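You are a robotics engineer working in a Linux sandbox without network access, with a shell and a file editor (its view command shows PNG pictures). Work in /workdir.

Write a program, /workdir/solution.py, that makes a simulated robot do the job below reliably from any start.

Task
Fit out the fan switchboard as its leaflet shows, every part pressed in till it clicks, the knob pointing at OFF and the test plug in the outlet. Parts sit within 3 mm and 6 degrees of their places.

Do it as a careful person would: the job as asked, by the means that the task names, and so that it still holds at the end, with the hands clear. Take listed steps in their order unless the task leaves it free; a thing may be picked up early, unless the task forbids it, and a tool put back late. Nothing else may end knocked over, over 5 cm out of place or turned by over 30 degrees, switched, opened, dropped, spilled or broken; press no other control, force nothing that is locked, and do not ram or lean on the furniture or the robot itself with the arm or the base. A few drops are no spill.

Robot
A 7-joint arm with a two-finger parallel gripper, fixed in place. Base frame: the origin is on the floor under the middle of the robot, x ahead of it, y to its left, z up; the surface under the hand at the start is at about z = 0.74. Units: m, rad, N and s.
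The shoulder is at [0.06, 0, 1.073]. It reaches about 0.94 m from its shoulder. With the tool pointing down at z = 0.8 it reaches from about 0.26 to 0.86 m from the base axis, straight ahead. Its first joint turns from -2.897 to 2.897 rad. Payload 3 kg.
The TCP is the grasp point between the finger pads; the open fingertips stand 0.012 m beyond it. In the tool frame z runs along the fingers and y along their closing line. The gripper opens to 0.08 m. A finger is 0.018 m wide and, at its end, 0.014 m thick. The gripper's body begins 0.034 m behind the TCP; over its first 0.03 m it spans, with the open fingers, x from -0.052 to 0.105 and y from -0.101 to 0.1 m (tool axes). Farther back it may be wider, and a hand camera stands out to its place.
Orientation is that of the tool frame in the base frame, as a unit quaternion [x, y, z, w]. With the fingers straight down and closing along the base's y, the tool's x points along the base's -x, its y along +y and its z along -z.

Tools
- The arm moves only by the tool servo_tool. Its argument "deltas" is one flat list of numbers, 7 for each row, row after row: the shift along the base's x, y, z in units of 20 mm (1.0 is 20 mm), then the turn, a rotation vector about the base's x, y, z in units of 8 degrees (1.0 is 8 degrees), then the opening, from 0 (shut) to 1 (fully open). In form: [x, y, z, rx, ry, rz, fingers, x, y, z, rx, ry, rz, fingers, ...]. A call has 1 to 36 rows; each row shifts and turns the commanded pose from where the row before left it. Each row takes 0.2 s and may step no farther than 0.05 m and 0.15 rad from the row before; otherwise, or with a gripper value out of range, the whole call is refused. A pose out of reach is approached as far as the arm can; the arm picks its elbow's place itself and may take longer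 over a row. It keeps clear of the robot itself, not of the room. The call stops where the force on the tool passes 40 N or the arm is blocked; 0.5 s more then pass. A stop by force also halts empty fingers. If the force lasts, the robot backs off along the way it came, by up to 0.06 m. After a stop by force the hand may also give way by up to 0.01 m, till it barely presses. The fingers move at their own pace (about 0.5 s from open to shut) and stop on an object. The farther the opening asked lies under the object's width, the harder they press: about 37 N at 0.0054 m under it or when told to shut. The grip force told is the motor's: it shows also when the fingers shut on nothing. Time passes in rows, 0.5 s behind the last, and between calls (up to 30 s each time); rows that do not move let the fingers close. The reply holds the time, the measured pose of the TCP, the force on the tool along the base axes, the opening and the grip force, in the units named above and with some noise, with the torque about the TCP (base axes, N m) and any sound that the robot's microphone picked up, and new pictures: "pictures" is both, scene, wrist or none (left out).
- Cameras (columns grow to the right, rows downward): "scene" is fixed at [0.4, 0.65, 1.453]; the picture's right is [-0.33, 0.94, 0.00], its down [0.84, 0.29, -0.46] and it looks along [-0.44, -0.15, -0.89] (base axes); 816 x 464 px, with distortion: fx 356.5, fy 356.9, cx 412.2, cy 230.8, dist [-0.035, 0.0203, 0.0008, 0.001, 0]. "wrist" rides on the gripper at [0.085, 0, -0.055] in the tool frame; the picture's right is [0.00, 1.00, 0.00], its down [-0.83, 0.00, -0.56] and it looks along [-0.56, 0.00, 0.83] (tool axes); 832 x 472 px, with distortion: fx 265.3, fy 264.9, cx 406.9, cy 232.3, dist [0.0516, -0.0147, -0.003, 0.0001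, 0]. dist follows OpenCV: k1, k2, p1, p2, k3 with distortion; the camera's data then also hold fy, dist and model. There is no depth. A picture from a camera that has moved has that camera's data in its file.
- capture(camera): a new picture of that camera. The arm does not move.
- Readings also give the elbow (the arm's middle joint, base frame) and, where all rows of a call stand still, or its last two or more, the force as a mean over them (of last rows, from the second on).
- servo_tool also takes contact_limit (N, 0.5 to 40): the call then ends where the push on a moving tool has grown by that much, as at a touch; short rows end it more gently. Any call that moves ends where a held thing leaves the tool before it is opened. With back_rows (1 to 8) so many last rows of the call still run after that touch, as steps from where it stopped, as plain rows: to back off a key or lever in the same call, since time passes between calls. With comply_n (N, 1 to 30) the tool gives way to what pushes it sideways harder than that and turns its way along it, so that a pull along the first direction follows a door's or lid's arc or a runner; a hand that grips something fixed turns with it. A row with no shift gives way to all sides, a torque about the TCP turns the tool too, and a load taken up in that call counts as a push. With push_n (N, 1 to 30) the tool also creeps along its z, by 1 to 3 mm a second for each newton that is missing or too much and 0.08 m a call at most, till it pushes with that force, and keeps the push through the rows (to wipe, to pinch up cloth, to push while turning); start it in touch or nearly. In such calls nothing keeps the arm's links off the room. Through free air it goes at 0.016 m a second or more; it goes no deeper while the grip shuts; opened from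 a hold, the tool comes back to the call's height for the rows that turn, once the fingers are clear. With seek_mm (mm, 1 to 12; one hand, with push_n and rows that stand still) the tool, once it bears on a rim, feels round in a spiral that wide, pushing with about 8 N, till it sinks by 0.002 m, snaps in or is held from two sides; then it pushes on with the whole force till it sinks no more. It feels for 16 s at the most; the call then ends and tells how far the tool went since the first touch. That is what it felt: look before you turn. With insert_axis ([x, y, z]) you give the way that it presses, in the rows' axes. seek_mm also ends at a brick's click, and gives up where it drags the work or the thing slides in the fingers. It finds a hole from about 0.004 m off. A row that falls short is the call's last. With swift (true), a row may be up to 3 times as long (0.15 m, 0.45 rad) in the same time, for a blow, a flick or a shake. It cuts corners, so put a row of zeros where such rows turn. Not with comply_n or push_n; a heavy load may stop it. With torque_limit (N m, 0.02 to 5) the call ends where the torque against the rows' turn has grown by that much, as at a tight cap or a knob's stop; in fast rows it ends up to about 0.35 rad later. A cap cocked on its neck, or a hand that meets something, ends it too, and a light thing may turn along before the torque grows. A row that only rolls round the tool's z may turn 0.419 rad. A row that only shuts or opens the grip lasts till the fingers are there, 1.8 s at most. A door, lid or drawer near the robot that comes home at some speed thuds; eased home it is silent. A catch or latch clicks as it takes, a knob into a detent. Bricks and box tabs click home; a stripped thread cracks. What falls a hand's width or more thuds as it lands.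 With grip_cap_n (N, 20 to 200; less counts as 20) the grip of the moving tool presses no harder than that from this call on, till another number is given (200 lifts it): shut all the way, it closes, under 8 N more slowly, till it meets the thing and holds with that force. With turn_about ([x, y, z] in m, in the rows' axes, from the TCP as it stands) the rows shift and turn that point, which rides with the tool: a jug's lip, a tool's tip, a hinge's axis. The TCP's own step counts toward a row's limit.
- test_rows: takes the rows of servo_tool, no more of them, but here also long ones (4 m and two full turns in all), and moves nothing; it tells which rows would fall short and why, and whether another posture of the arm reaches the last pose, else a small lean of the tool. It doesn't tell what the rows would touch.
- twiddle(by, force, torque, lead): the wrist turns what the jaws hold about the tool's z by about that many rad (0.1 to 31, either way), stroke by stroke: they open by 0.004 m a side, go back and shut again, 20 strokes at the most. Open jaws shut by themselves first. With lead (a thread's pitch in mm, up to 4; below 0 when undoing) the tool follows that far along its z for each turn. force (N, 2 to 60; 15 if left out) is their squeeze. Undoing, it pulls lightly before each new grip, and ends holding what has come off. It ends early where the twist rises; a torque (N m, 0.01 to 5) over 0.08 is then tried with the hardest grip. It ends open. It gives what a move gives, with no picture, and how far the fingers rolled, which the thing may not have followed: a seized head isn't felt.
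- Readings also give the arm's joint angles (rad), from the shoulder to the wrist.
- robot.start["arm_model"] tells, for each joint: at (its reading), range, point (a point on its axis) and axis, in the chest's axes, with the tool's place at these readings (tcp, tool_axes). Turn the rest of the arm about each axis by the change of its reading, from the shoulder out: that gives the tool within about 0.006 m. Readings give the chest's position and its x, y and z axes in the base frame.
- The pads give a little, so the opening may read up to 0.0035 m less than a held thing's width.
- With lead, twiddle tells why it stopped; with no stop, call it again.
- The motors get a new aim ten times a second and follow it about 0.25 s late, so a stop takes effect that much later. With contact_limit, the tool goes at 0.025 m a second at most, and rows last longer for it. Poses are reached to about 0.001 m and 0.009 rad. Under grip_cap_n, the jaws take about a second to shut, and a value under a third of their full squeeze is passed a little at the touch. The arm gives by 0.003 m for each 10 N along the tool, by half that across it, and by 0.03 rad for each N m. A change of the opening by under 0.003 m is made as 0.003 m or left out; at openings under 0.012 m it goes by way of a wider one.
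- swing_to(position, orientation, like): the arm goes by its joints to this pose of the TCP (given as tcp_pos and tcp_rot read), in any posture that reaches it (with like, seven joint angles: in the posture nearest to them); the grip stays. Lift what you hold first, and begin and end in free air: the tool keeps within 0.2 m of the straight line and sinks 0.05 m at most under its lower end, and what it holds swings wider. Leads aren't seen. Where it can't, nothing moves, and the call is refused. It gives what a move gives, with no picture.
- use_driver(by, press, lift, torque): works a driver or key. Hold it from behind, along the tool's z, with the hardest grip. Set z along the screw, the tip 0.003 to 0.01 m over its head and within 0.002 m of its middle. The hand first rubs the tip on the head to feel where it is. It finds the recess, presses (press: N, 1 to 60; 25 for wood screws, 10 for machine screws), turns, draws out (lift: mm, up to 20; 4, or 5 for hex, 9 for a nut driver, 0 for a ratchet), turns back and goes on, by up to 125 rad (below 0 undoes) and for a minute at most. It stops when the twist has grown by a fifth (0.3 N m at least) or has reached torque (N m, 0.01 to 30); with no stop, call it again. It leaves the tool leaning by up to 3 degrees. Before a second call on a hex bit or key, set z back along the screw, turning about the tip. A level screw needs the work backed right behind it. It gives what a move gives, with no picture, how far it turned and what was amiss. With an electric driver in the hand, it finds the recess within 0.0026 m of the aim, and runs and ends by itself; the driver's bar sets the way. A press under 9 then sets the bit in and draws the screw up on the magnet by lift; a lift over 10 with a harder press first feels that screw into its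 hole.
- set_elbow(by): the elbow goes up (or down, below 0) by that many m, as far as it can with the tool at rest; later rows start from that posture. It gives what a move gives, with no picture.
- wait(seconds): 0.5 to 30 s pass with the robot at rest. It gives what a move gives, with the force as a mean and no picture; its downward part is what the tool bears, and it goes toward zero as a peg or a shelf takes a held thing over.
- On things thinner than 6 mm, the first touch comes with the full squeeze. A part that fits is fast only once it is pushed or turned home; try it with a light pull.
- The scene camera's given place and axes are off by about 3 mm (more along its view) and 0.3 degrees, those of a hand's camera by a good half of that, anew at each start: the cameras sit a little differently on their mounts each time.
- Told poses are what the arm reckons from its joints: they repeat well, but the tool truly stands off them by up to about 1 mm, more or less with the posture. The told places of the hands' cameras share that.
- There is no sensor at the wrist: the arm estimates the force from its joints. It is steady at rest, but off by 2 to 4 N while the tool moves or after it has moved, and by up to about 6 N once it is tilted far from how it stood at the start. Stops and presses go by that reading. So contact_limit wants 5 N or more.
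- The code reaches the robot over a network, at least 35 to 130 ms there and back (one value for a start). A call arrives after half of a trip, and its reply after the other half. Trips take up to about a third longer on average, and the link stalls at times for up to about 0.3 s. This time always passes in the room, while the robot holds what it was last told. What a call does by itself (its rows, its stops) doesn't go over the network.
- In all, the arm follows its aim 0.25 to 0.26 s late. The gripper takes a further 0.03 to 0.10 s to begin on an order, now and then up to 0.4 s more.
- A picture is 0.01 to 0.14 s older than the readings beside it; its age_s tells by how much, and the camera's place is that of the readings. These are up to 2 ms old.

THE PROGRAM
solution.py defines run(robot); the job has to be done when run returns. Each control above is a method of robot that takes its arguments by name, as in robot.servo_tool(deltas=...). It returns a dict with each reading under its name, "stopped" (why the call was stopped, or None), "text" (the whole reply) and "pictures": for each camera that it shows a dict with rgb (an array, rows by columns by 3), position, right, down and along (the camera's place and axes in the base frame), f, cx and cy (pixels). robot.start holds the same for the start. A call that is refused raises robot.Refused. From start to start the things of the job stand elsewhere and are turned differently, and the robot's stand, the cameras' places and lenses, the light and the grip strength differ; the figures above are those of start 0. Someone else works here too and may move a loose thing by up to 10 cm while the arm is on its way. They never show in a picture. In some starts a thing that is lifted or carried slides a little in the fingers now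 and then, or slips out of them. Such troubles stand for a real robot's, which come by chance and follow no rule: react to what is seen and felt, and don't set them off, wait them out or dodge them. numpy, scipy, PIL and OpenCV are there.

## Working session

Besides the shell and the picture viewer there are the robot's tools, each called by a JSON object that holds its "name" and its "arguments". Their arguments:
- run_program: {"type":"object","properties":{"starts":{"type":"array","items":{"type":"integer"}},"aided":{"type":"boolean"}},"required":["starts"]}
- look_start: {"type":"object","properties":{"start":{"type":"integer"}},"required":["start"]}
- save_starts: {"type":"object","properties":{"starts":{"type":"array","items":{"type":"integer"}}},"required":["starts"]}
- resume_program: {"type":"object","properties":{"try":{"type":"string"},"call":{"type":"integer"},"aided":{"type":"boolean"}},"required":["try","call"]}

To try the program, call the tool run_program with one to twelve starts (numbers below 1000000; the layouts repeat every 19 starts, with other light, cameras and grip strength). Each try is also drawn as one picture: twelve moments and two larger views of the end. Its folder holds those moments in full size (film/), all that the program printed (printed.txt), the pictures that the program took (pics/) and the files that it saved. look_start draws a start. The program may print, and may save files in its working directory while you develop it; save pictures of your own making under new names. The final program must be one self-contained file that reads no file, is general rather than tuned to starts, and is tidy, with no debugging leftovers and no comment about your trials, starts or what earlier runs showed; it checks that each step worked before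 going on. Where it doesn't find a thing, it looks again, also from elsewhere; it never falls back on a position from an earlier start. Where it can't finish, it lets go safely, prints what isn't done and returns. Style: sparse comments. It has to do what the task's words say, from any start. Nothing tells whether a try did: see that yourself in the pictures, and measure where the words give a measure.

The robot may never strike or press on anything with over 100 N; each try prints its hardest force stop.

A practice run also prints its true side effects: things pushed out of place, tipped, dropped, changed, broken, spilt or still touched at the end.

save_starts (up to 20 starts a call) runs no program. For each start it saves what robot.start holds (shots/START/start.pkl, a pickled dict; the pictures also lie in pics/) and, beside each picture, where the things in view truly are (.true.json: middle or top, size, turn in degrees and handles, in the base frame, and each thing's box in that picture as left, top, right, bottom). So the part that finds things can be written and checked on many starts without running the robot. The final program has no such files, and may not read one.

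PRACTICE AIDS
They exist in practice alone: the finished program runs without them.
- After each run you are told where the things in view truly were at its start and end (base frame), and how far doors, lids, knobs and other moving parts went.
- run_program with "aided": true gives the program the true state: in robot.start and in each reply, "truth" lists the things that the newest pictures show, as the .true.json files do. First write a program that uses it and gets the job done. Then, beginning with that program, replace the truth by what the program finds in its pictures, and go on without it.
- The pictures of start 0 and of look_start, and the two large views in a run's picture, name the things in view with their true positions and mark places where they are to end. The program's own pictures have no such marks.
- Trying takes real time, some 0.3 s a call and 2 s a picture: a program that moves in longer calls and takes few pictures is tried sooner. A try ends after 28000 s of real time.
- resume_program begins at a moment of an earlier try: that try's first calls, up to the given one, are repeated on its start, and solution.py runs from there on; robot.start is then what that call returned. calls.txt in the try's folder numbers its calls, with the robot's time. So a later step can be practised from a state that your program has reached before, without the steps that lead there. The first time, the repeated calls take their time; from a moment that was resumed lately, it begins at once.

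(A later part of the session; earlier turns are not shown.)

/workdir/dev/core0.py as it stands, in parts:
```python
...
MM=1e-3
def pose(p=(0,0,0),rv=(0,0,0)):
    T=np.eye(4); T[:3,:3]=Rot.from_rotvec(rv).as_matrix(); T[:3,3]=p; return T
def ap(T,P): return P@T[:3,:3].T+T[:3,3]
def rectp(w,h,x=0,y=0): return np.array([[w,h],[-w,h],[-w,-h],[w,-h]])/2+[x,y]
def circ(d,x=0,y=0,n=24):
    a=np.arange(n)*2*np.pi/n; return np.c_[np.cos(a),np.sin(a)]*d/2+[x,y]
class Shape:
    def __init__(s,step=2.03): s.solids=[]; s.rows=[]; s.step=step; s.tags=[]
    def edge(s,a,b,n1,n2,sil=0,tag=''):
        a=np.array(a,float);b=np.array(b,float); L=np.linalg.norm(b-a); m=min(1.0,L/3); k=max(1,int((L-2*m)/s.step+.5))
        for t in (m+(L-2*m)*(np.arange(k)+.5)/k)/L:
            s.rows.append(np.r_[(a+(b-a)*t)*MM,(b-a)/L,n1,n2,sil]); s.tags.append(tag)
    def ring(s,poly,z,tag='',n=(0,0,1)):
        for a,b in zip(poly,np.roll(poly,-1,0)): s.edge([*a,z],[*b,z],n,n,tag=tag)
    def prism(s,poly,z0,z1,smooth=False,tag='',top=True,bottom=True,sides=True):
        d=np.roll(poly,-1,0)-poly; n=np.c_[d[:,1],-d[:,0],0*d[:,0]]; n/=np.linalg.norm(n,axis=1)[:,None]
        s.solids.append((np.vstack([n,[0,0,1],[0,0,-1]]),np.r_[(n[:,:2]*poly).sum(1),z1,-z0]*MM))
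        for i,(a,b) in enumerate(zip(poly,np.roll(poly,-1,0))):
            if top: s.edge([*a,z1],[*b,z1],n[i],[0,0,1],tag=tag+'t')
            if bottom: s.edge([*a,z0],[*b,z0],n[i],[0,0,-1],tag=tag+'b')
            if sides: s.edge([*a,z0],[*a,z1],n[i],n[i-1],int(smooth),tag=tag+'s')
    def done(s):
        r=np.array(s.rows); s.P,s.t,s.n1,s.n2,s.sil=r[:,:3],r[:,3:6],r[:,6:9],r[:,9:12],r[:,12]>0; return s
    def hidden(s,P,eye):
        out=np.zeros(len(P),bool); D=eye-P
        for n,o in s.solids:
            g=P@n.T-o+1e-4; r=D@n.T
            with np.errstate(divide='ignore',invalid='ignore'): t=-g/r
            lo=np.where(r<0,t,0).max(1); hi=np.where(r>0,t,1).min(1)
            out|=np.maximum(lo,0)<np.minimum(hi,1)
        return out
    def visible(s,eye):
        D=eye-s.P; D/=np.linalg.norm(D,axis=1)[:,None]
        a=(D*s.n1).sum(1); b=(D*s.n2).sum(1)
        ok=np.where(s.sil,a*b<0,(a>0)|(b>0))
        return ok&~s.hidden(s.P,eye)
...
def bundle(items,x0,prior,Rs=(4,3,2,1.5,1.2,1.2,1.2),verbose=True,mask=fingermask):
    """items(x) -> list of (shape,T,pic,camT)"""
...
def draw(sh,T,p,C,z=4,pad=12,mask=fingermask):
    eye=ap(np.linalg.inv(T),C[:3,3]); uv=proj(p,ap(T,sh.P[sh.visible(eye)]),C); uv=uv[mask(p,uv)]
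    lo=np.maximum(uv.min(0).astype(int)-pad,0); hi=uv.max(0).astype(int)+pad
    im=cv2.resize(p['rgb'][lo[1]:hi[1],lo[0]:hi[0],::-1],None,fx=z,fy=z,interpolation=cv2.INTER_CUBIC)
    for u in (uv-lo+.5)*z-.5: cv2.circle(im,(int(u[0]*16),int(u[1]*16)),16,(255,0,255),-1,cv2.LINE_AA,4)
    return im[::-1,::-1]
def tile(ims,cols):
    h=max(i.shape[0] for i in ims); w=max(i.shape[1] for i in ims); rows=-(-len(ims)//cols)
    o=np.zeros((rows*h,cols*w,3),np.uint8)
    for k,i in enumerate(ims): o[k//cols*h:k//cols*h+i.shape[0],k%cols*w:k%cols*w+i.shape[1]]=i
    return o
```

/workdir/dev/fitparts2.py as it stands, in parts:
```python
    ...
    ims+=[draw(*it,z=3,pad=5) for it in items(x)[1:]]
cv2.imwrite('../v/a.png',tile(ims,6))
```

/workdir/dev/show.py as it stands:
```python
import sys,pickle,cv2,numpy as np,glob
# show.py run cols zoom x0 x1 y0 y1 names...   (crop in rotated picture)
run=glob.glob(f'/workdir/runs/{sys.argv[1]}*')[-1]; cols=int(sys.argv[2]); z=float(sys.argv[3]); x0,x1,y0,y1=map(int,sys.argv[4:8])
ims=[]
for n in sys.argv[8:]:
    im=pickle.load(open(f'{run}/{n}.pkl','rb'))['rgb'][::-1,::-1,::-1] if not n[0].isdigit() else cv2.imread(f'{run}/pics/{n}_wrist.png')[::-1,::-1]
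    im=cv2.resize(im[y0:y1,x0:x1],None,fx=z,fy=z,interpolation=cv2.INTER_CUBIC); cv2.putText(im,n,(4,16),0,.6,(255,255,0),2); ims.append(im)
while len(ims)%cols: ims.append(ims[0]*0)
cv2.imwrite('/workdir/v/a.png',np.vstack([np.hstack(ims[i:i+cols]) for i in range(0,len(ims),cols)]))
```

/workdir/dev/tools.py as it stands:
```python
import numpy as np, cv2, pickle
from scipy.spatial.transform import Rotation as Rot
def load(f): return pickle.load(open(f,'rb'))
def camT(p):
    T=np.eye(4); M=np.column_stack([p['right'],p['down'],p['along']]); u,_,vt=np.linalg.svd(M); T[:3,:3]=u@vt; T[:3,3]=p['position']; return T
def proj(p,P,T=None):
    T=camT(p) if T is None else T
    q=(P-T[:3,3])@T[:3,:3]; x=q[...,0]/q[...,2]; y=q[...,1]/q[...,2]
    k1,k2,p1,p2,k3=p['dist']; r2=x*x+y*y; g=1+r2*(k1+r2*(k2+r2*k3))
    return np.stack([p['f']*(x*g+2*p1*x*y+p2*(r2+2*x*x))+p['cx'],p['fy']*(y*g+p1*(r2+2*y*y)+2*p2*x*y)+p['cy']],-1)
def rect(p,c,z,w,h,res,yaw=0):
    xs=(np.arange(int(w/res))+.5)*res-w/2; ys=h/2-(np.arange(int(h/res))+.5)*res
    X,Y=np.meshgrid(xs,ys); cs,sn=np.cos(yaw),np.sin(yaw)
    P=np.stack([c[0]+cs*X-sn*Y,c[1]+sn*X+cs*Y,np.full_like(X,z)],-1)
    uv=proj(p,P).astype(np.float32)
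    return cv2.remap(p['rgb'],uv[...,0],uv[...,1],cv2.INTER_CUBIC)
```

View /workdir/v/a.png

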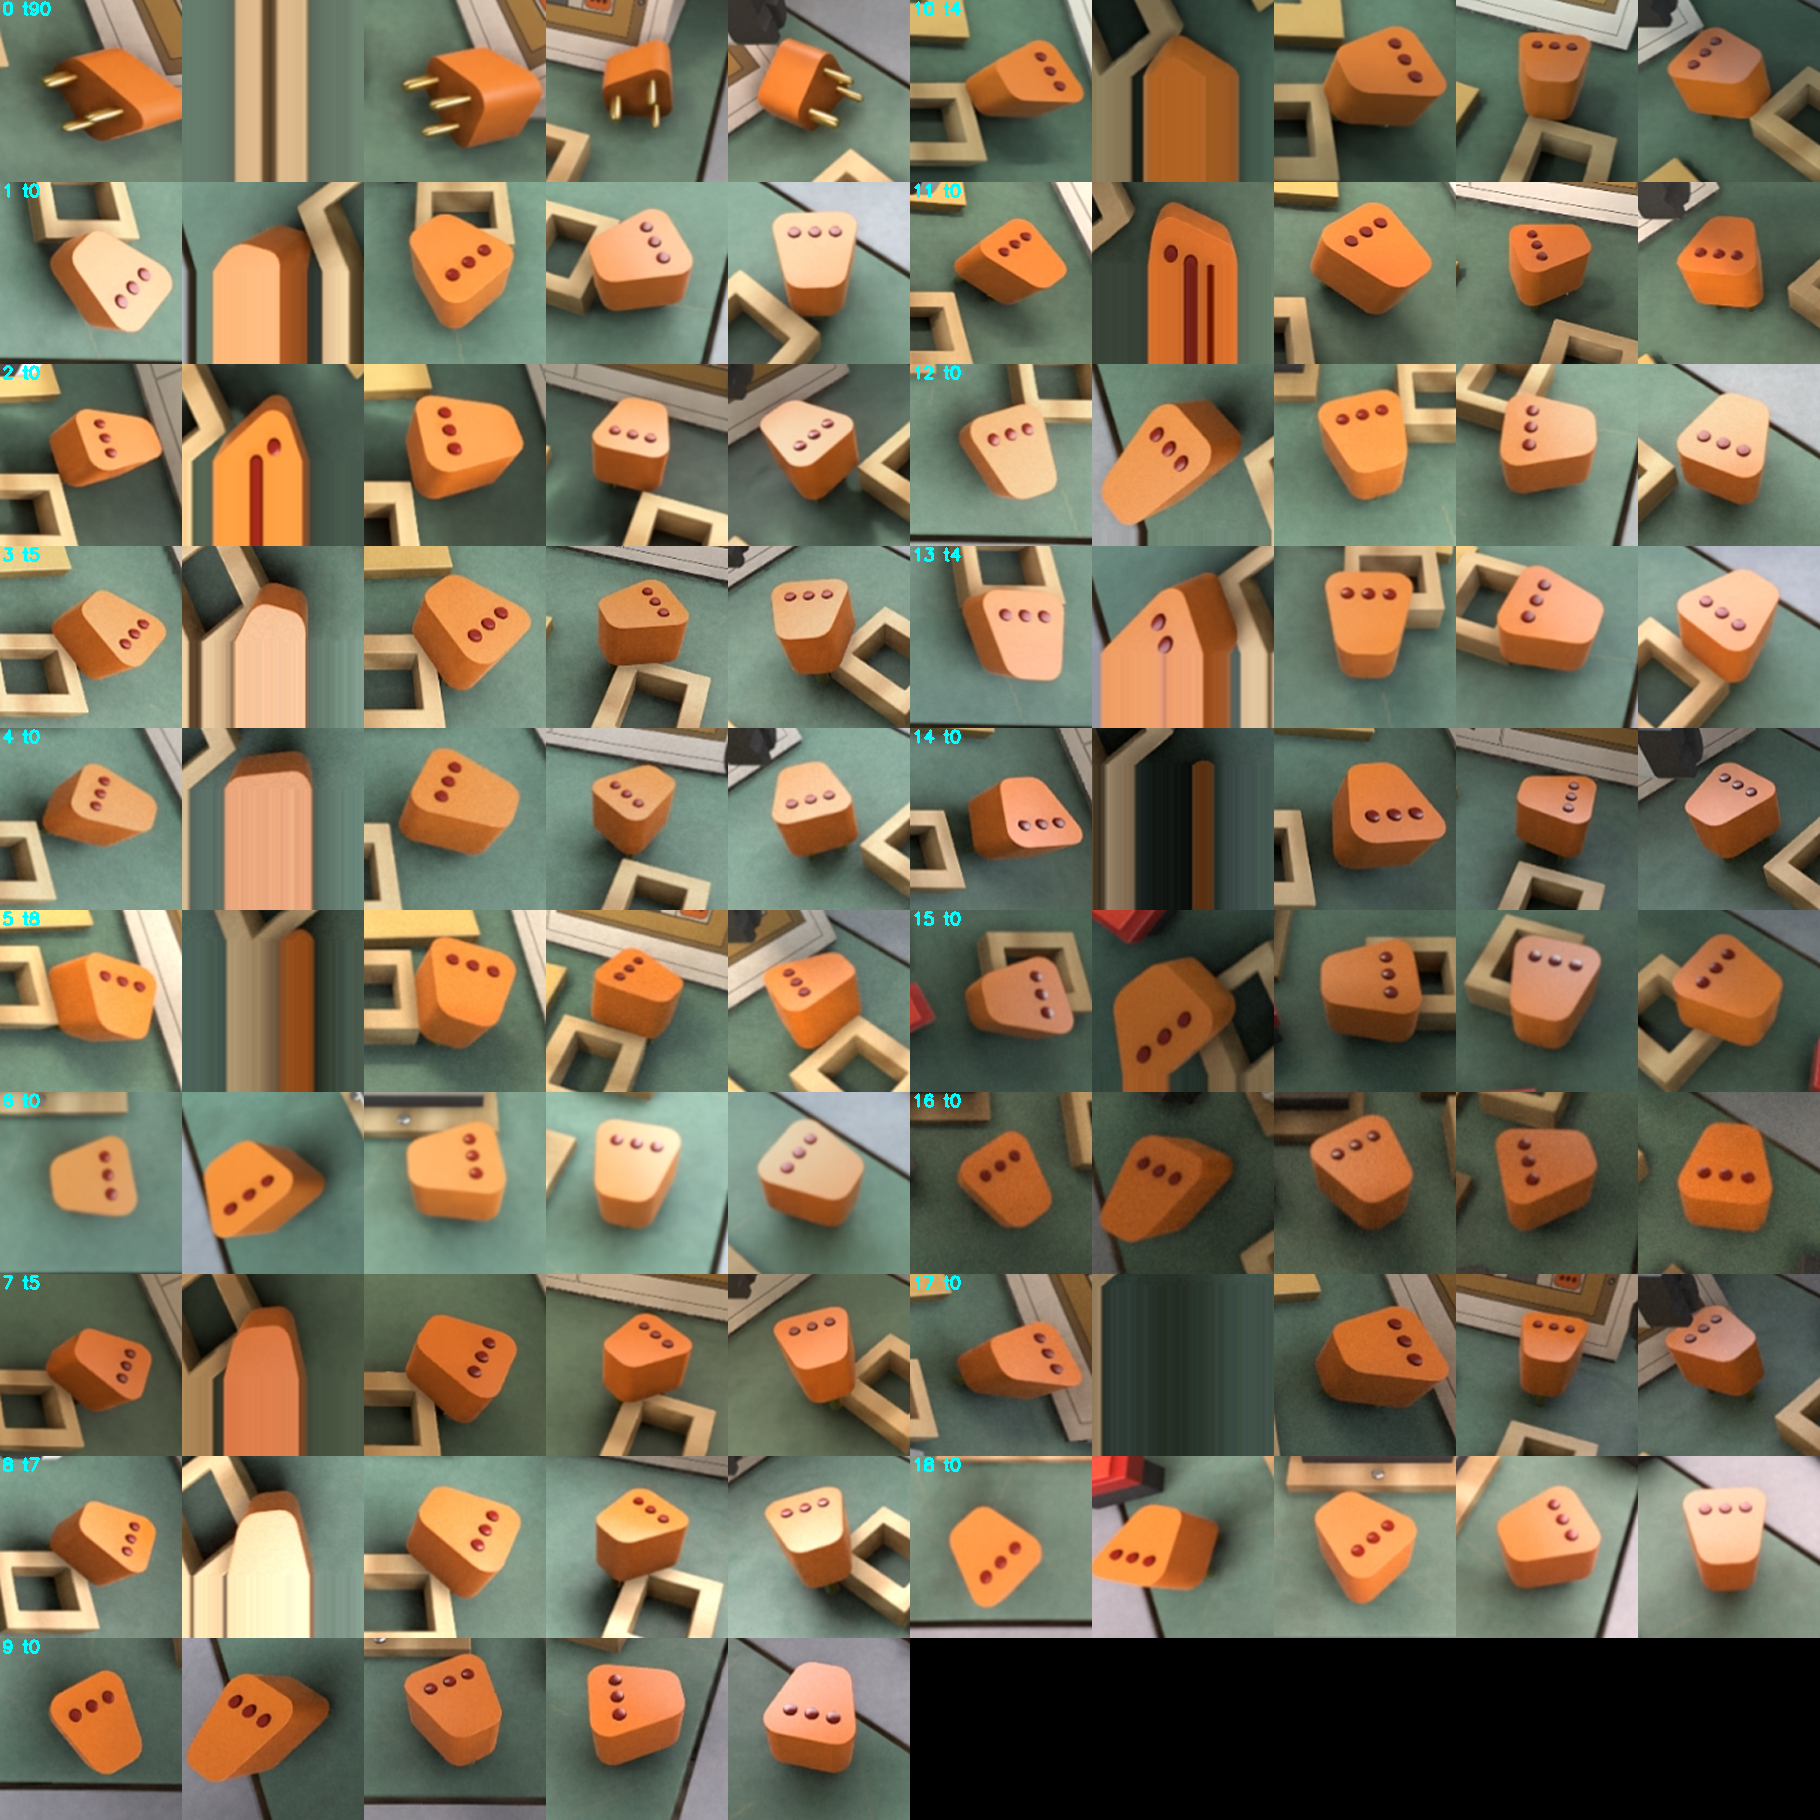

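```bash
cd /workdir
python3 - <<'E'
import sys; sys.path.insert(0,'dev')
from tools import *
ims=[cv2.resize(load(f'data/{n}/s0.pkl')['rgb'][::-1,::-1,::-1],None,fx=.5,fy=.5,interpolation=cv2.INTER_AREA) for n in range(19)]
for n,i in enumerate(ims): cv2.putText(i,str(n),(2,14),0,.55,(255,255,0),2)
ims.append(ims[0]*0)
cv2.imwrite('v/b.png',np.vstack([np.hstack(ims[i:i+4]) for i in range(0,20,4)]))
E
ls runs/007_start0/*.pkl runs/008_start0/*.pkl | xargs -n1 basename | tr '\n' ' '; python3 dev/show.py 007 3 1.3 200 632 0 400 m0_pre m0_above m2_above m4_above m5_above m5_done
```

```text
m0_above.pkl m0_done.pkl m0_grip.pkl m0_pre.pkl m0_seek.pkl m1_above.pkl m1_done.pkl m1_grip.pkl m1_pre.pkl m1_seek.pkl m2_above.pkl m2_done.pkl m2_grip.pkl m2_pre.pkl m2_seek.pkl m3_above.pkl m3_done.pkl m3_grip.pkl m3_pre.pkl m3_seek.pkl m4_above.pkl m4_done.pkl m4_grip.pkl m4_pre.pkl m4_seek.pkl m5_above.pkl m5_done.pkl m5_grip.pkl m5_pre.pkl m5_seek.pkl tmp.pkl f0.pkl f1.pkl f2.pkl f3.pkl f4.pkl f5_803.pkl f5_806.pkl f5_809.pkl f6.pkl f7.pkl f8.pkl k0.pkl k1.pkl k2.pkl k3.pkl k4.pkl reg.pkl tmp.pkl 
```

View /workdir/v/b.png

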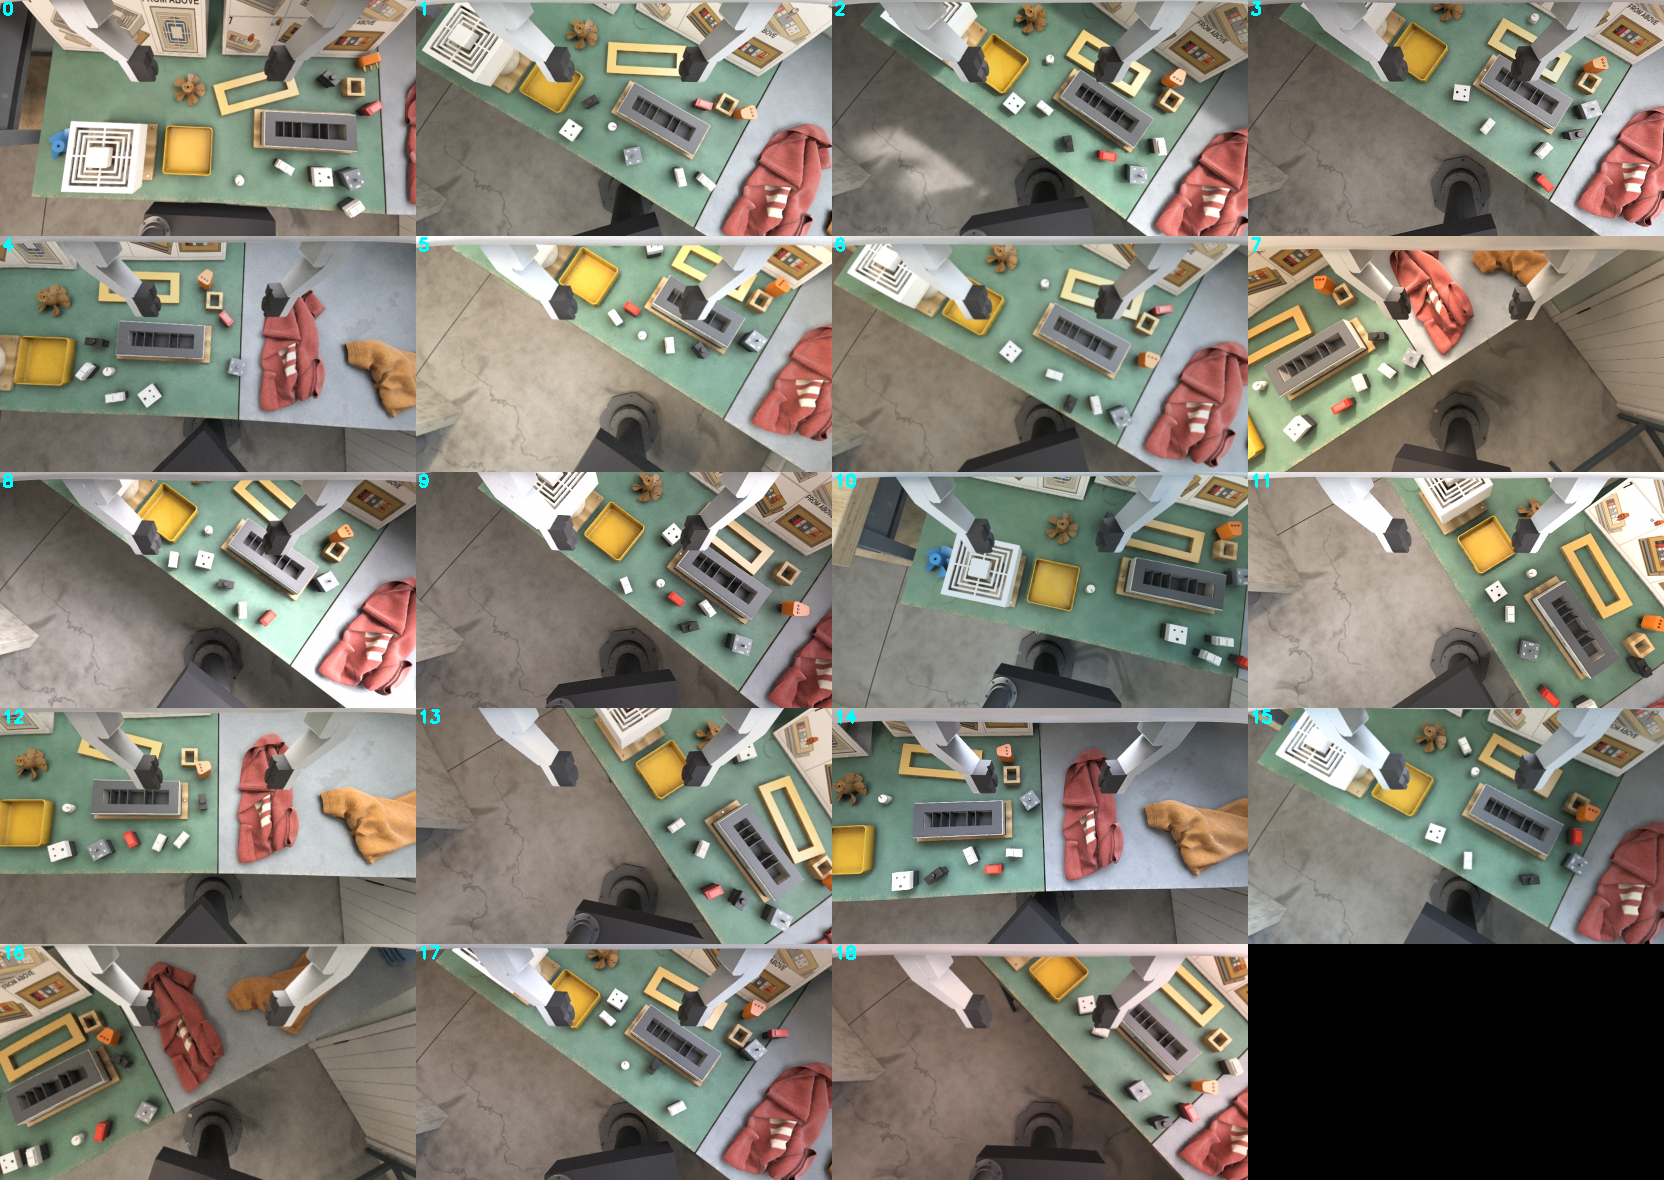

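View /workdir/v/a.png

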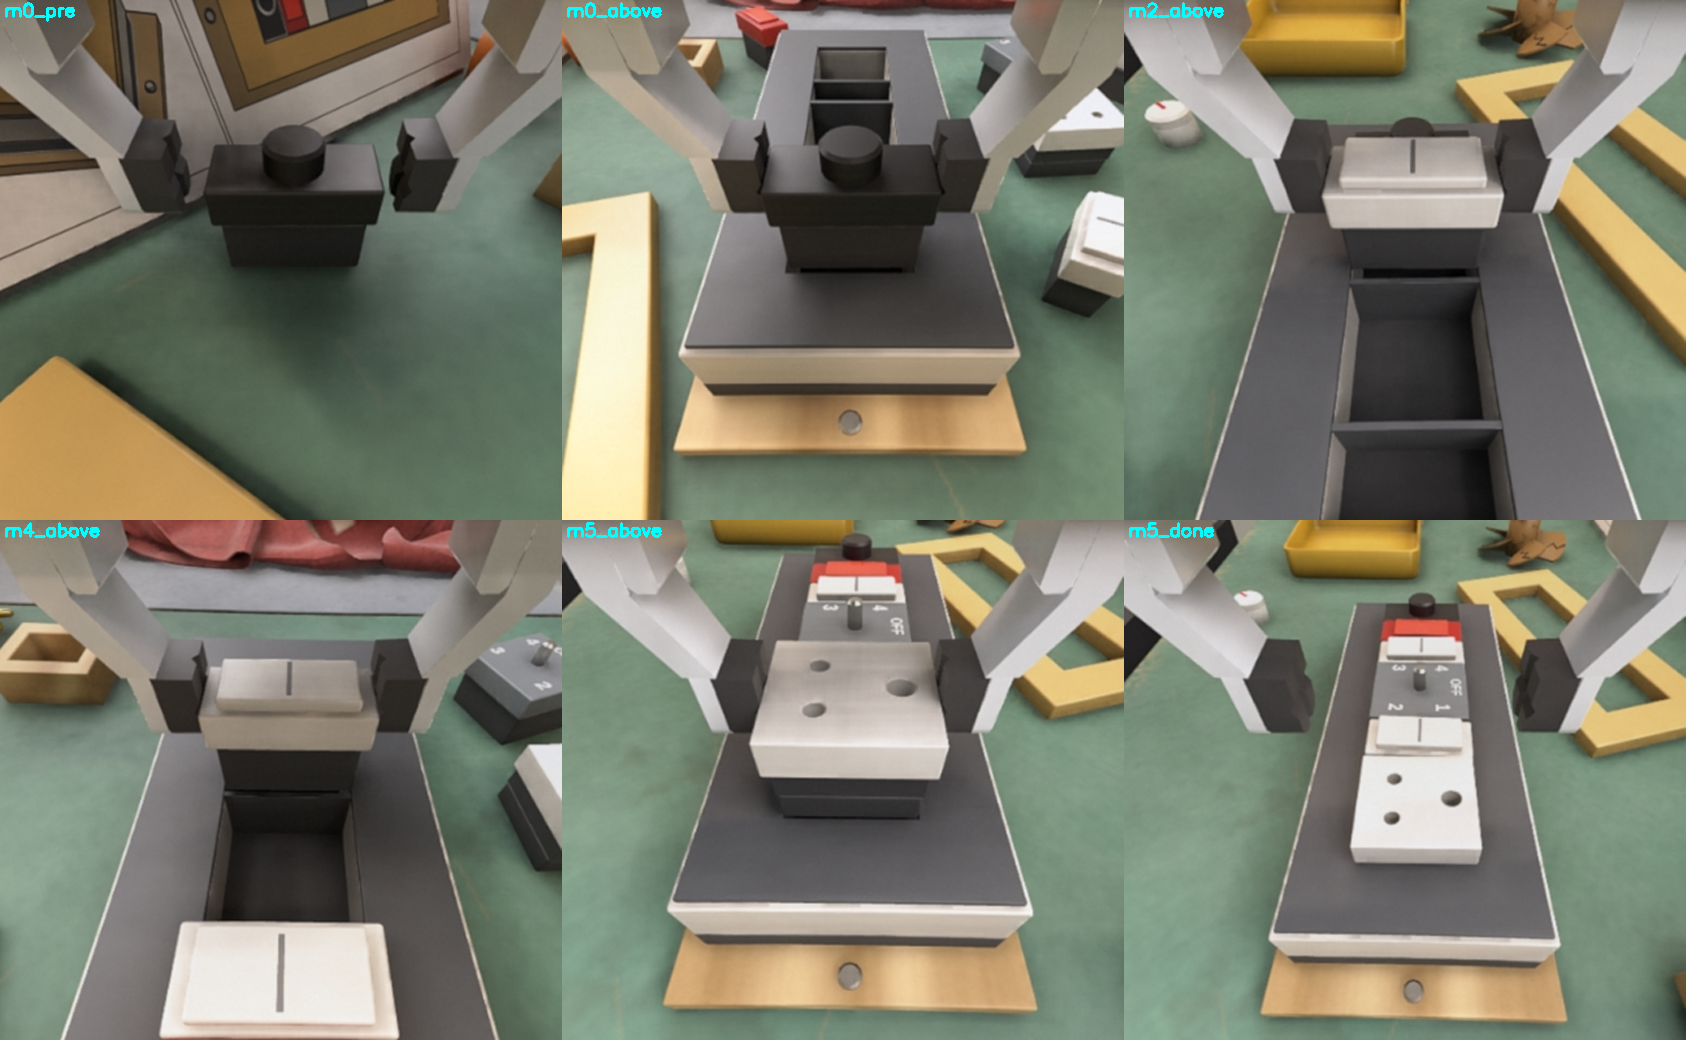

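```bash
cd /workdir/dev; cat > calib.py <<'E'
from core0 import *
import pickle
np.set_printoptions(precision=2,suppress=True,linewidth=170)
def board(L,W,bl,bw,div,wl,ww,wz):
    s=Shape(2.53); up=[0,0,1]
    s.prism(rectp(L,W),-1,0,bottom=False,sides=False,tag='o')
    s.prism(rectp(L+1,W+4),-34,-1,bottom=False,sides=False,top=False)
    s.prism(rectp(wl,ww),-40,wz,bottom=False,sides=False,tag='w')
    for k in (-3,-2,-1,1,2):
        for e in (-1,1): s.edge([k*22.5+e*div/2,-18,0],[k*22.5+e*div/2,18,0],up,up,tag='div')
    s.ring(rectp(bl,bw),0,'inner')
    return s.done()
def guess(n):
    t=sum([load(f'../data/{n}/s{k}.pkl')['truth'] for k in range(7)],[])
    tr=[x for x in t if 'tray' in x['name']][0]; y=np.radians(tr['yaw'])
    return pose([*tr['centre'][:2],0.78],[0,0,y])@pose([0.32,0.07,0])
if __name__=='__main__':
  out={}
  for n in range(19):
    ps=[load(f'../data/{n}/s{k}.pkl') for k in range(1,7)]; B=guess(n)
    cache={}
    def items(x):
        key=tuple(x[12:])
        if key not in cache: cache[key]=board(*key)
        T=B@pose(x[:3]*MM,x[3:6]*1e-2); E=pose(x[6:9]*MM,x[9:12]*1e-2)
        return [(cache[key],T,p,camT(p)@E) for p in ps]
    x0=np.r_[np.zeros(12),231,91,177.5,41.6,2.3,275,101,-34]
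    x,obs=bundle(items,x0,[5,5,5,1,1,3,3,3,3,1,1,1,1,1,1,1,.3,10,5,2],Rs=(6,5,4,3,2,1.5,1.2,1.2),verbose=False)
    print(n,x); out[n]=(items(x)[0][1],pose(x[6:9]*MM,x[9:12]*1e-2))
  pickle.dump(out,open('calib.pkl','wb'))
E
time python3 calib.py
```

```text
0 [  0.    -0.46  -0.97  -0.29  -0.2   -0.27   0.23   2.33   3.56   0.52  -0.2    0.35 231.25  90.8  177.55  40.61   2.52 270.57  94.01 -32.2 ]Traceback (most recent call last):
  File "/workdir/dev/calib.py", line 28, in <module>
    x,obs=bundle(items,x0,[5,5,5,1,1,3,3,3,3,1,1,1,1,1,1,1,.3,10,5,2],Rs=(6,5,4,3,2,1.5,1.2,1.2),verbose=False)
          ~~~~~~^^^^^^^^^^^^^^^^^^^^^^^^^^^^^^^^^^^^^^^^^^^^^^^^^^^^^^^^^^^^^^^^^^^^^^^^^^^^^^^^^^^^^^^^^^^^^^^
  File "/workdir/dev/core0.py", line 79, in bundle
    r=res(x)
  File "/workdir/dev/core0.py", line 71, in res
    def res(x): return np.concatenate([((proj(p,ap(T,sh.P[o[0]]),C)-o[1])*o[2]).sum(1) for (sh,T,p,C),o in zip(items(x),obs)])
                                                     ~~~~^^^^^^
IndexError: index 834 is out of bounds for axis 0 with size 834

real	0m4.147s
user	0m5.844s
sys	0m0.100s
```

```bash
cd /workdir/dev; cat > finger.py <<'E'
from core0 import *
ims=[]
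E=np.load('E0.npy'); E=pose(E[:3]*MM,E[3:]*1e-2)
for f in ['../runs/007_start0/m5_done.pkl','../runs/007_start0/m5_above.pkl','../runs/008_start0/k1.pkl']:
    p=load(f); T=p.get('tool'); 
    if T is None: print(p.keys())
    C=camT(p)@E
    R=np.column_stack([[0,1,0],[-0.83,0,-0.56],[-0.56,0,0.83]]); u,_,vt=np.linalg.svd(R); M=np.eye(4); M[:3,:3]=u@vt; M[:3,3]=[.085,0,-.055]
    C=M@E
    row=[]
    for x in (9,-9):
        Yy,Zz=np.meshgrid(np.arange(0,100,.2),np.arange(-60,20,.2))
        uv=proj(p,np.stack([Yy*0+x,Yy,Zz],-1)*MM,C).astype(np.float32)
        im=cv2.remap(p['rgb'],uv[...,0],uv[...,1],cv2.INTER_CUBIC)[...,::-1].copy()
        for y in range(0,100,10): cv2.line(im,(y*5,0),(y*5,400),(255,255,0),1); cv2.putText(im,str(y),(y*5+2,395),0,.4,(0,0,255))
        for z in range(-60,20,10): cv2.line(im,(0,(z+60)*5),(500,(z+60)*5),(255,255,0),1); cv2.putText(im,str(z),(2,(z+60)*5+12),0,.4,(0,0,255))
        row.append(im)
    ims.append(np.hstack(row)); print(p.get('opening'))
cv2.imwrite('../v/a.png',np.vstack(ims))
E
python3 finger.py
```

```text
dict_keys(['position', 'right', 'down', 'along', 'f', 'cx', 'cy', 'fy', 'dist', 'model', 'age_s', 'rgb', 'tcp', 'R', 'truth', 'opening'])
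0.0577
dict_keys(['position', 'right', 'down', 'along', 'f', 'cx', 'cy', 'fy', 'dist', 'model', 'age_s', 'rgb', 'tcp', 'R', 'truth', 'opening'])
0.0448
dict_keys(['position', 'right', 'down', 'along', 'f', 'cx', 'cy', 'fy', 'dist', 'model', 'age_s', 'rgb', 'tcp', 'R', 'truth', 'opening'])
0.023
```

View /workdir/v/a.png

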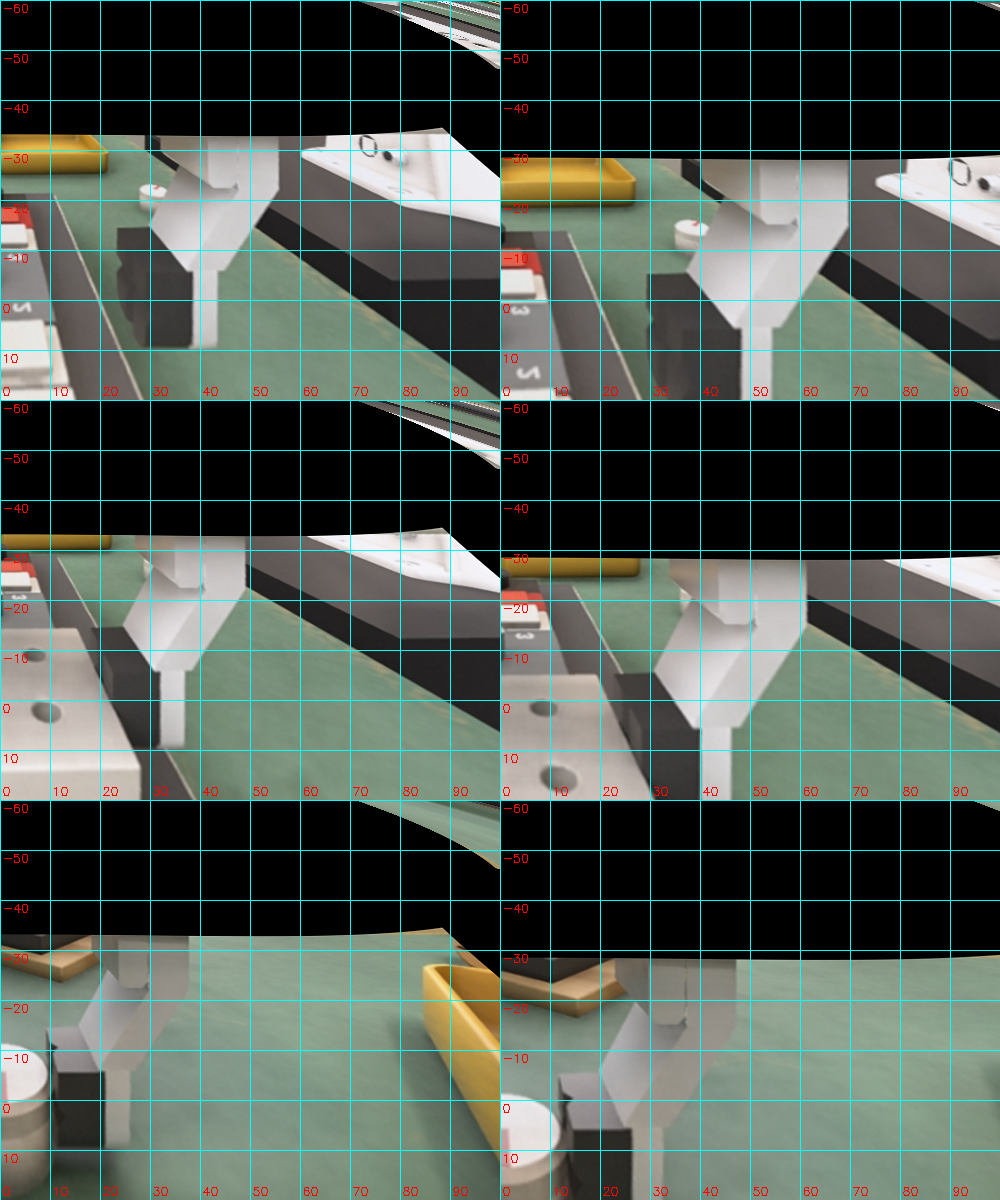

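```bash
cd /workdir/dev; python3 - <<'E'
s=open('core0.py').read()
s=s.replace("k=max(1,int((L-2*m)/s.step+.5))","k=max(1,int((L-2*m)/s.step+.5)); s.k=getattr(s,'k',[]); k=Shape.fixed[len(s.k)] if Shape.fixed else k; s.k.append(k)").replace("class Shape:\n","class Shape:\n    fixed=None\n")
open('core0.py','w').write(s)
s=open('calib.py').read()
s=s.replace("  out={}\n","  out={}; Shape.fixed=board(231,91,177.5,41.6,2.3,271,95,-33).k\n").replace("275,101,-34]","271,95,-33]")
open('calib.py','w').write(s)
E
time python3 calib.py
cat > layers.py <<'E'
from core0 import *
cal=load('calib.pkl'); ims=[]
for n,f,ax in [(1,'plug0',0),(6,'plug0',0),(1,'s3',1),(6,'s3',1)]:
    B,E=cal[n]; p=load(f'../data/{n}/{f}.pkl')
    if ax==0: U,Zz=np.meshgrid(np.arange(-60,60,.125),np.arange(5,-55,-.125)); P=np.stack([U*0+116,U,Zz],-1)
    else: U,Zz=np.meshgrid(np.arange(-150,-30,.125),np.arange(5,-55,-.125)); P=np.stack([U,U*0-47.5,Zz],-1)
    uv=proj(p,ap(B,P*MM),camT(p)@E).astype(np.float32)
    im=cv2.remap(p['rgb'],uv[...,0],uv[...,1],cv2.INTER_CUBIC)[...,::-1].copy()
    for z in range(0,-55,-10): cv2.line(im,(0,(5-z)*8),(960,(5-z)*8),(255,255,0),1)
    for u in range(0,960,80): cv2.line(im,(u,0),(u,480),(255,255,0),1)
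    ims.append(im)
cv2.imwrite('../v/a.png',cv2.resize(tile(ims,2),None,fx=.7,fy=.7,interpolation=cv2.INTER_AREA))
E
python3 layers.py
```

```text
0 [  0.    -0.46  -1.    -0.26  -0.2   -0.28   0.25   2.33   3.59   0.52  -0.2    0.36 231.25  90.8  177.53  40.6    2.52 270.57  93.43 -32.2 ]
1 [  0.44   1.16  -1.1    1.45  -0.12  -0.35  -0.06   1.27   2.73   0.21  -0.35   0.56 230.72  91.81 177.63  40.58   2.44 269.81  93.84 -32.31]
2 [ -0.62   0.48  -0.98   0.99  -0.     0.1   -2.6    1.99   2.77   0.54   0.33  -0.15 231.15  91.96 177.67  40.74   2.51 270.48  94.03 -32.31]
3 [  0.67   0.05  -3.74  -0.2   -0.21  -0.43   0.62  -0.77   3.77   0.11  -0.43   0.69 231.24  92.17 177.86  41.35   2.28 269.43  92.93 -33.2 ]
4 [  0.37  -0.67  -0.66   1.51  -0.03   0.09  -1.05  -0.59  -1.72   0.29   0.12   0.05 231.17  92.31 177.88  40.6    2.64 270.34  93.64 -32.1 ]
5 [ -1.18  -1.91  -5.79  -0.63   0.08  -0.3    1.23   0.19   3.26   0.17  -0.32   0.18 230.34  92.42 178.02  41.02   2.77 270.44  93.63 -32.77]
6 [ -1.18   0.41  -1.47   1.51  -0.12  -0.09  -0.14   1.99  -0.23   0.73  -0.19   0.36 231.11  91.7  177.64  40.3    3.05 271.01  94.16 -32.52]
7 [  1.99  -0.31  -3.19   1.26  -0.26  -0.32  -0.92  -0.08  -1.97  -0.39   0.37  -0.49 229.71  91.54 178.31  40.68   1.96 269.45  92.6  -32.7 ]
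8 [ -0.31  -0.66  -2.31   0.75   0.02  -0.18   0.12   0.19   0.86   0.23  -0.22   0.29 231.05  92.14 177.85  40.66   2.64 270.19  94.16 -32.07]
9 [ -0.28   0.41   3.76  -0.     0.21  -0.02   0.22  -1.02  -2.5   -0.18   0.19  -0.18 230.85  92.21 178.23  41.36   2.25 270.15  93.45 -32.51]
10 [  0.8    1.29  -1.54  -0.29  -0.08  -0.62   1.13  -0.7   -1.23   0.46   0.15   0.91 231.74  92.66 178.14  41.45   2.47 271.12  95.1  -32.08]
11 [ -0.24  -0.6   -2.63  -0.15  -0.11  -0.59   2.66  -1.75  -0.49   0.16  -0.58   0.46 231.29  92.28 178.61  41.36   2.23 270.37  90.8  -32.8 ]
12 [ -0.5   -0.23  -2.43  -0.37  -0.03  -0.58   1.86  -0.52   0.54   0.08  -0.17   0.35 231.37  92.37 178.01  41.2    2.43 270.37  95.32 -31.9 ]
13 [  0.49  -0.26  -0.02  -0.14  -0.53  -0.45   0.85  -0.6   -1.21   0.59   0.03   0.55 231.61  92.21 178.54  40.53   0.96 270.59  94.39 -31.67]
14 [  0.71   0.27  -2.81   0.35   0.18   0.25   1.28   0.77   0.27  -0.54   0.26  -0.26 231.95  92.35 177.28  41.14   0.39 268.96  92.66 -32.71]
15 [ -0.14   0.35  -2.45   0.28  -0.37   0.03   0.48   0.32   2.16   0.1    0.02  -0.19 232.46  93.1  176.76  41.13   1.15 270.8   94.24 -32.44]
16 [  0.09   0.1   -1.34  -0.54  -0.2   -0.34   0.74   1.06   2.18   0.6   -0.32  -0.01 231.04  92.83 178.44  41.26   2.94 271.56  93.56 -33.58]
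17 [  1.06   1.5   -1.54   0.34   0.05  -0.25  -0.61   1.54   1.43   0.35  -0.45   0.03 230.41  91.21 177.53  40.64   2.48 269.76  92.7  -32.31]
18 [  1.47  -0.35  -1.34   1.16   0.07  -0.11  -1.3    1.18  -1.37   0.03  -0.33   0.1  230.58  92.39 177.99  40.6    2.89 270.41  92.17 -32.58]
real	0m30.056s
user	0m45.220s
sys	0m0.164s
```

View /workdir/v/a.png

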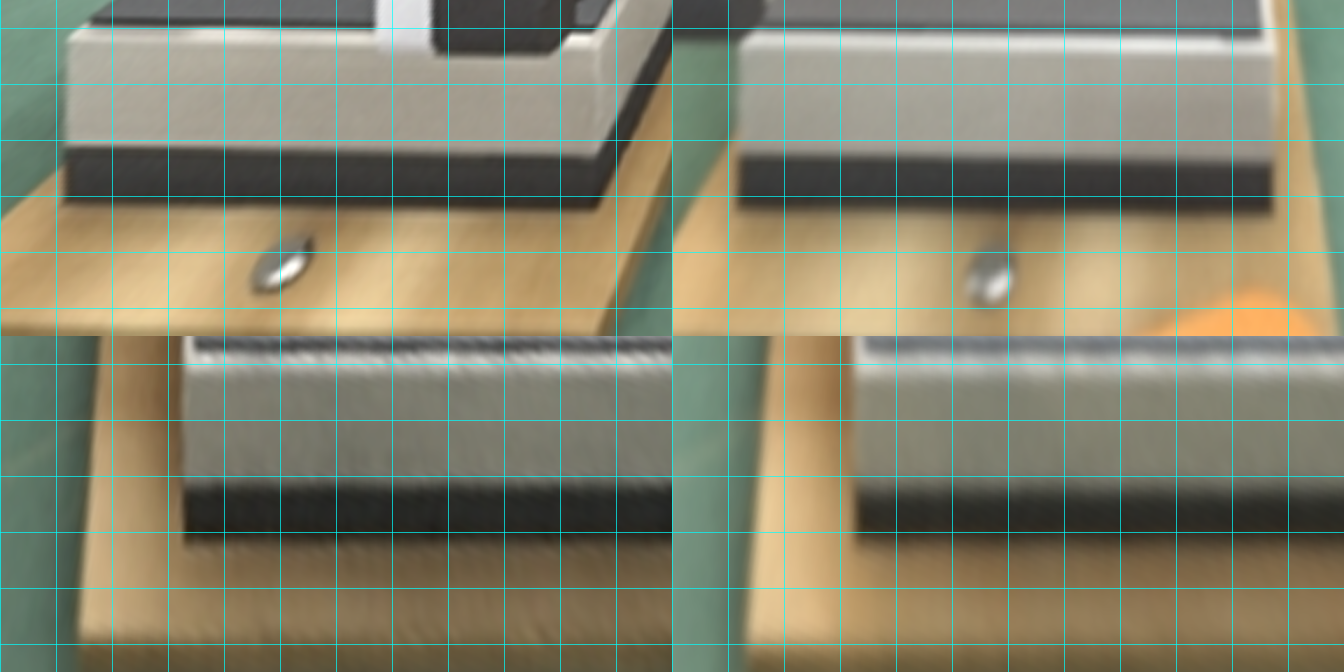

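```bash
cd /workdir/dev; python3 - <<'E'
s=open('calib.py').read()
s=s.replace("def board(L,W,bl,bw,div,wl,ww,wz):","def board(L,W,bl,bw,div,wl,ww,wz,L2,W2,z2):")
s=s.replace("s.prism(rectp(L+1,W+4),-34,-1,bottom=False,sides=False,top=False)","s.prism(rectp(L2,W2),z2,-1,top=False); s.prism(rectp(L2,W2),wz,z2,top=False,sides=False)")
s=s.replace("2.3,271,95,-33).k","2.3,271,115,-32,235,95,-22).k").replace("271,95,-33]","271,115,-32,235,95,-22]").replace(".3,10,5,2]",".3,2,2,1,1,1,1]")
s=s.replace("print(n,x);","allx.append(x);").replace("out={};","out={}; allx=[];").replace("  pickle.dump(out","  allx=np.array(allx); print(np.median(allx,0)); print(allx.std(0))\n  pickle.dump(out")
open('calib.py','w').write(s)
E
python3 calib.py
cat > fitplug.py <<'E'
from core0 import *
np.set_printoptions(precision=2,suppress=True,linewidth=170)
cal=load('calib.pkl')
def outline(w1,w2,y1,y2,r1,r2,n=5):
    # hull of four circles
    cs=[(w2,y2,r2),(-w2,y2,r2),(-w1,y1,r1),(w1,y1,r1)]
    a=np.arctan2(w1-w2,y2-y1)+np.arcsin((r1-r2)/np.hypot(w1-w2,y2-y1))
    rng=[(a,np.pi/2),(np.pi/2,np.pi-a),(np.pi-a,1.5*np.pi),(1.5*np.pi,2*np.pi+a)]
    return np.array([[x+r*np.cos(t),y+r*np.sin(t)] for (x,y,r),(u,v) in zip(cs,rng) for t in np.linspace(u,v,n)])
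def plug(w1,w2,L,r1,r2,z0,z1,dy,dx,dd):
    s=Shape(2.03); s.prism(outline(w1,w2,-L/2+r1,L/2-r2,r1,r2),z0,z1,smooth=True)
    for k in (-1,0,1): s.ring(circ(dd,k*dx,dy,8),z1+.5)
    return s.done()
s0=[12,6,40,7,7,18,42,-8,9,5]
Shape.fixed=plug(*s0).k
ims=[]
for n in (1,2,4,9,11,12,14,15,17,18):
    ps=[load(f'../data/{n}/{k}.pkl') for k in ('s5','plug0','plug1','plug2')]
    t=[x for p in ps for x in p['truth'] if 'plug' in x['name']][0]; E=cal[n][1]
    B=pose([*t['centre'][:2],cal[n][0][2,3]-.04],[0,0,np.radians(t['yaw'])]); cache={}
    def items(x):
        key=tuple(x[3:])
        if key not in cache: cache[key]=plug(*key)
        return [(cache[key],B@pose([x[0]*MM,x[1]*MM,0],[0,0,x[2]*1e-2]),p,camT(p)@E) for p in ps]
    x,obs=bundle(items,np.r_[0,0,0,s0],[3]*13,Rs=(6,5,4,3,2,1.5,1.2,1.2),verbose=False); print(n,x)
    if len(ims)<8: ims+=[draw(*i,z=4) for i in items(x)]
cv2.imwrite('../v/a.png',tile(ims,4))
E
python3 fitplug.py
```

```text
[  0.06   0.14  -0.93  -0.18  -0.09  -0.12  -0.05   0.73   0.29   0.21  -0.13   0.14 231.15  92.27 177.95  41.     2.48 270.37 112.7  -32.19 234.4   94.14 -22.86]
[0.89 0.79 1.03 0.29 0.12 0.23 1.17 1.51 2.   0.34 0.29 0.38 0.49 0.9  0.39 0.43 0.52 0.49 0.48 0.18 0.46 1.61 1.2 ]
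1 [-0.1  -0.94  0.19 11.01  5.55 40.03  8.06  7.69 17.01 42.89 -7.93  9.04  6.03]
2 [-1.18  0.88  0.85 11.49  5.48 40.21  7.77  7.41 17.46 43.64 -8.09  9.    6.17]
4 [-0.34 -0.51  1.14 10.26  4.65 40.44  8.81  8.63 16.95 42.93 -7.96  9.03  6.24]
9 [-1.47 -0.78  0.64 10.92  5.8  40.13  8.17  6.92 16.94 42.91 -7.92  9.04  6.28]
11 [ 0.42 -0.47  0.05 11.67  4.96 40.21  7.55  8.35 16.85 42.87 -7.87  9.01  6.31]
12 [ 0.11 -0.33 -1.22 11.55  5.24 40.12  7.75  7.77 17.29 43.33 -7.9   8.78  5.97]
14 [-0.34 -0.75  2.96 11.32  3.83 39.68  7.79  8.64 18.43 44.35 -8.19  8.84  5.45]
15 [ 0.5  -0.39  0.88 11.53  5.33 39.91  7.55  7.72 19.73 45.84 -6.94  8.96  4.14]
17 [-1.06 -0.46 -0.03 11.19  4.93 40.1   7.86  8.23 17.37 43.27 -7.98  8.99  6.2 ]
18 [-1.16 -0.84 -0.07 10.99  4.87 40.54  8.17  8.33 16.94 42.99 -8.    9.02  5.97]
```

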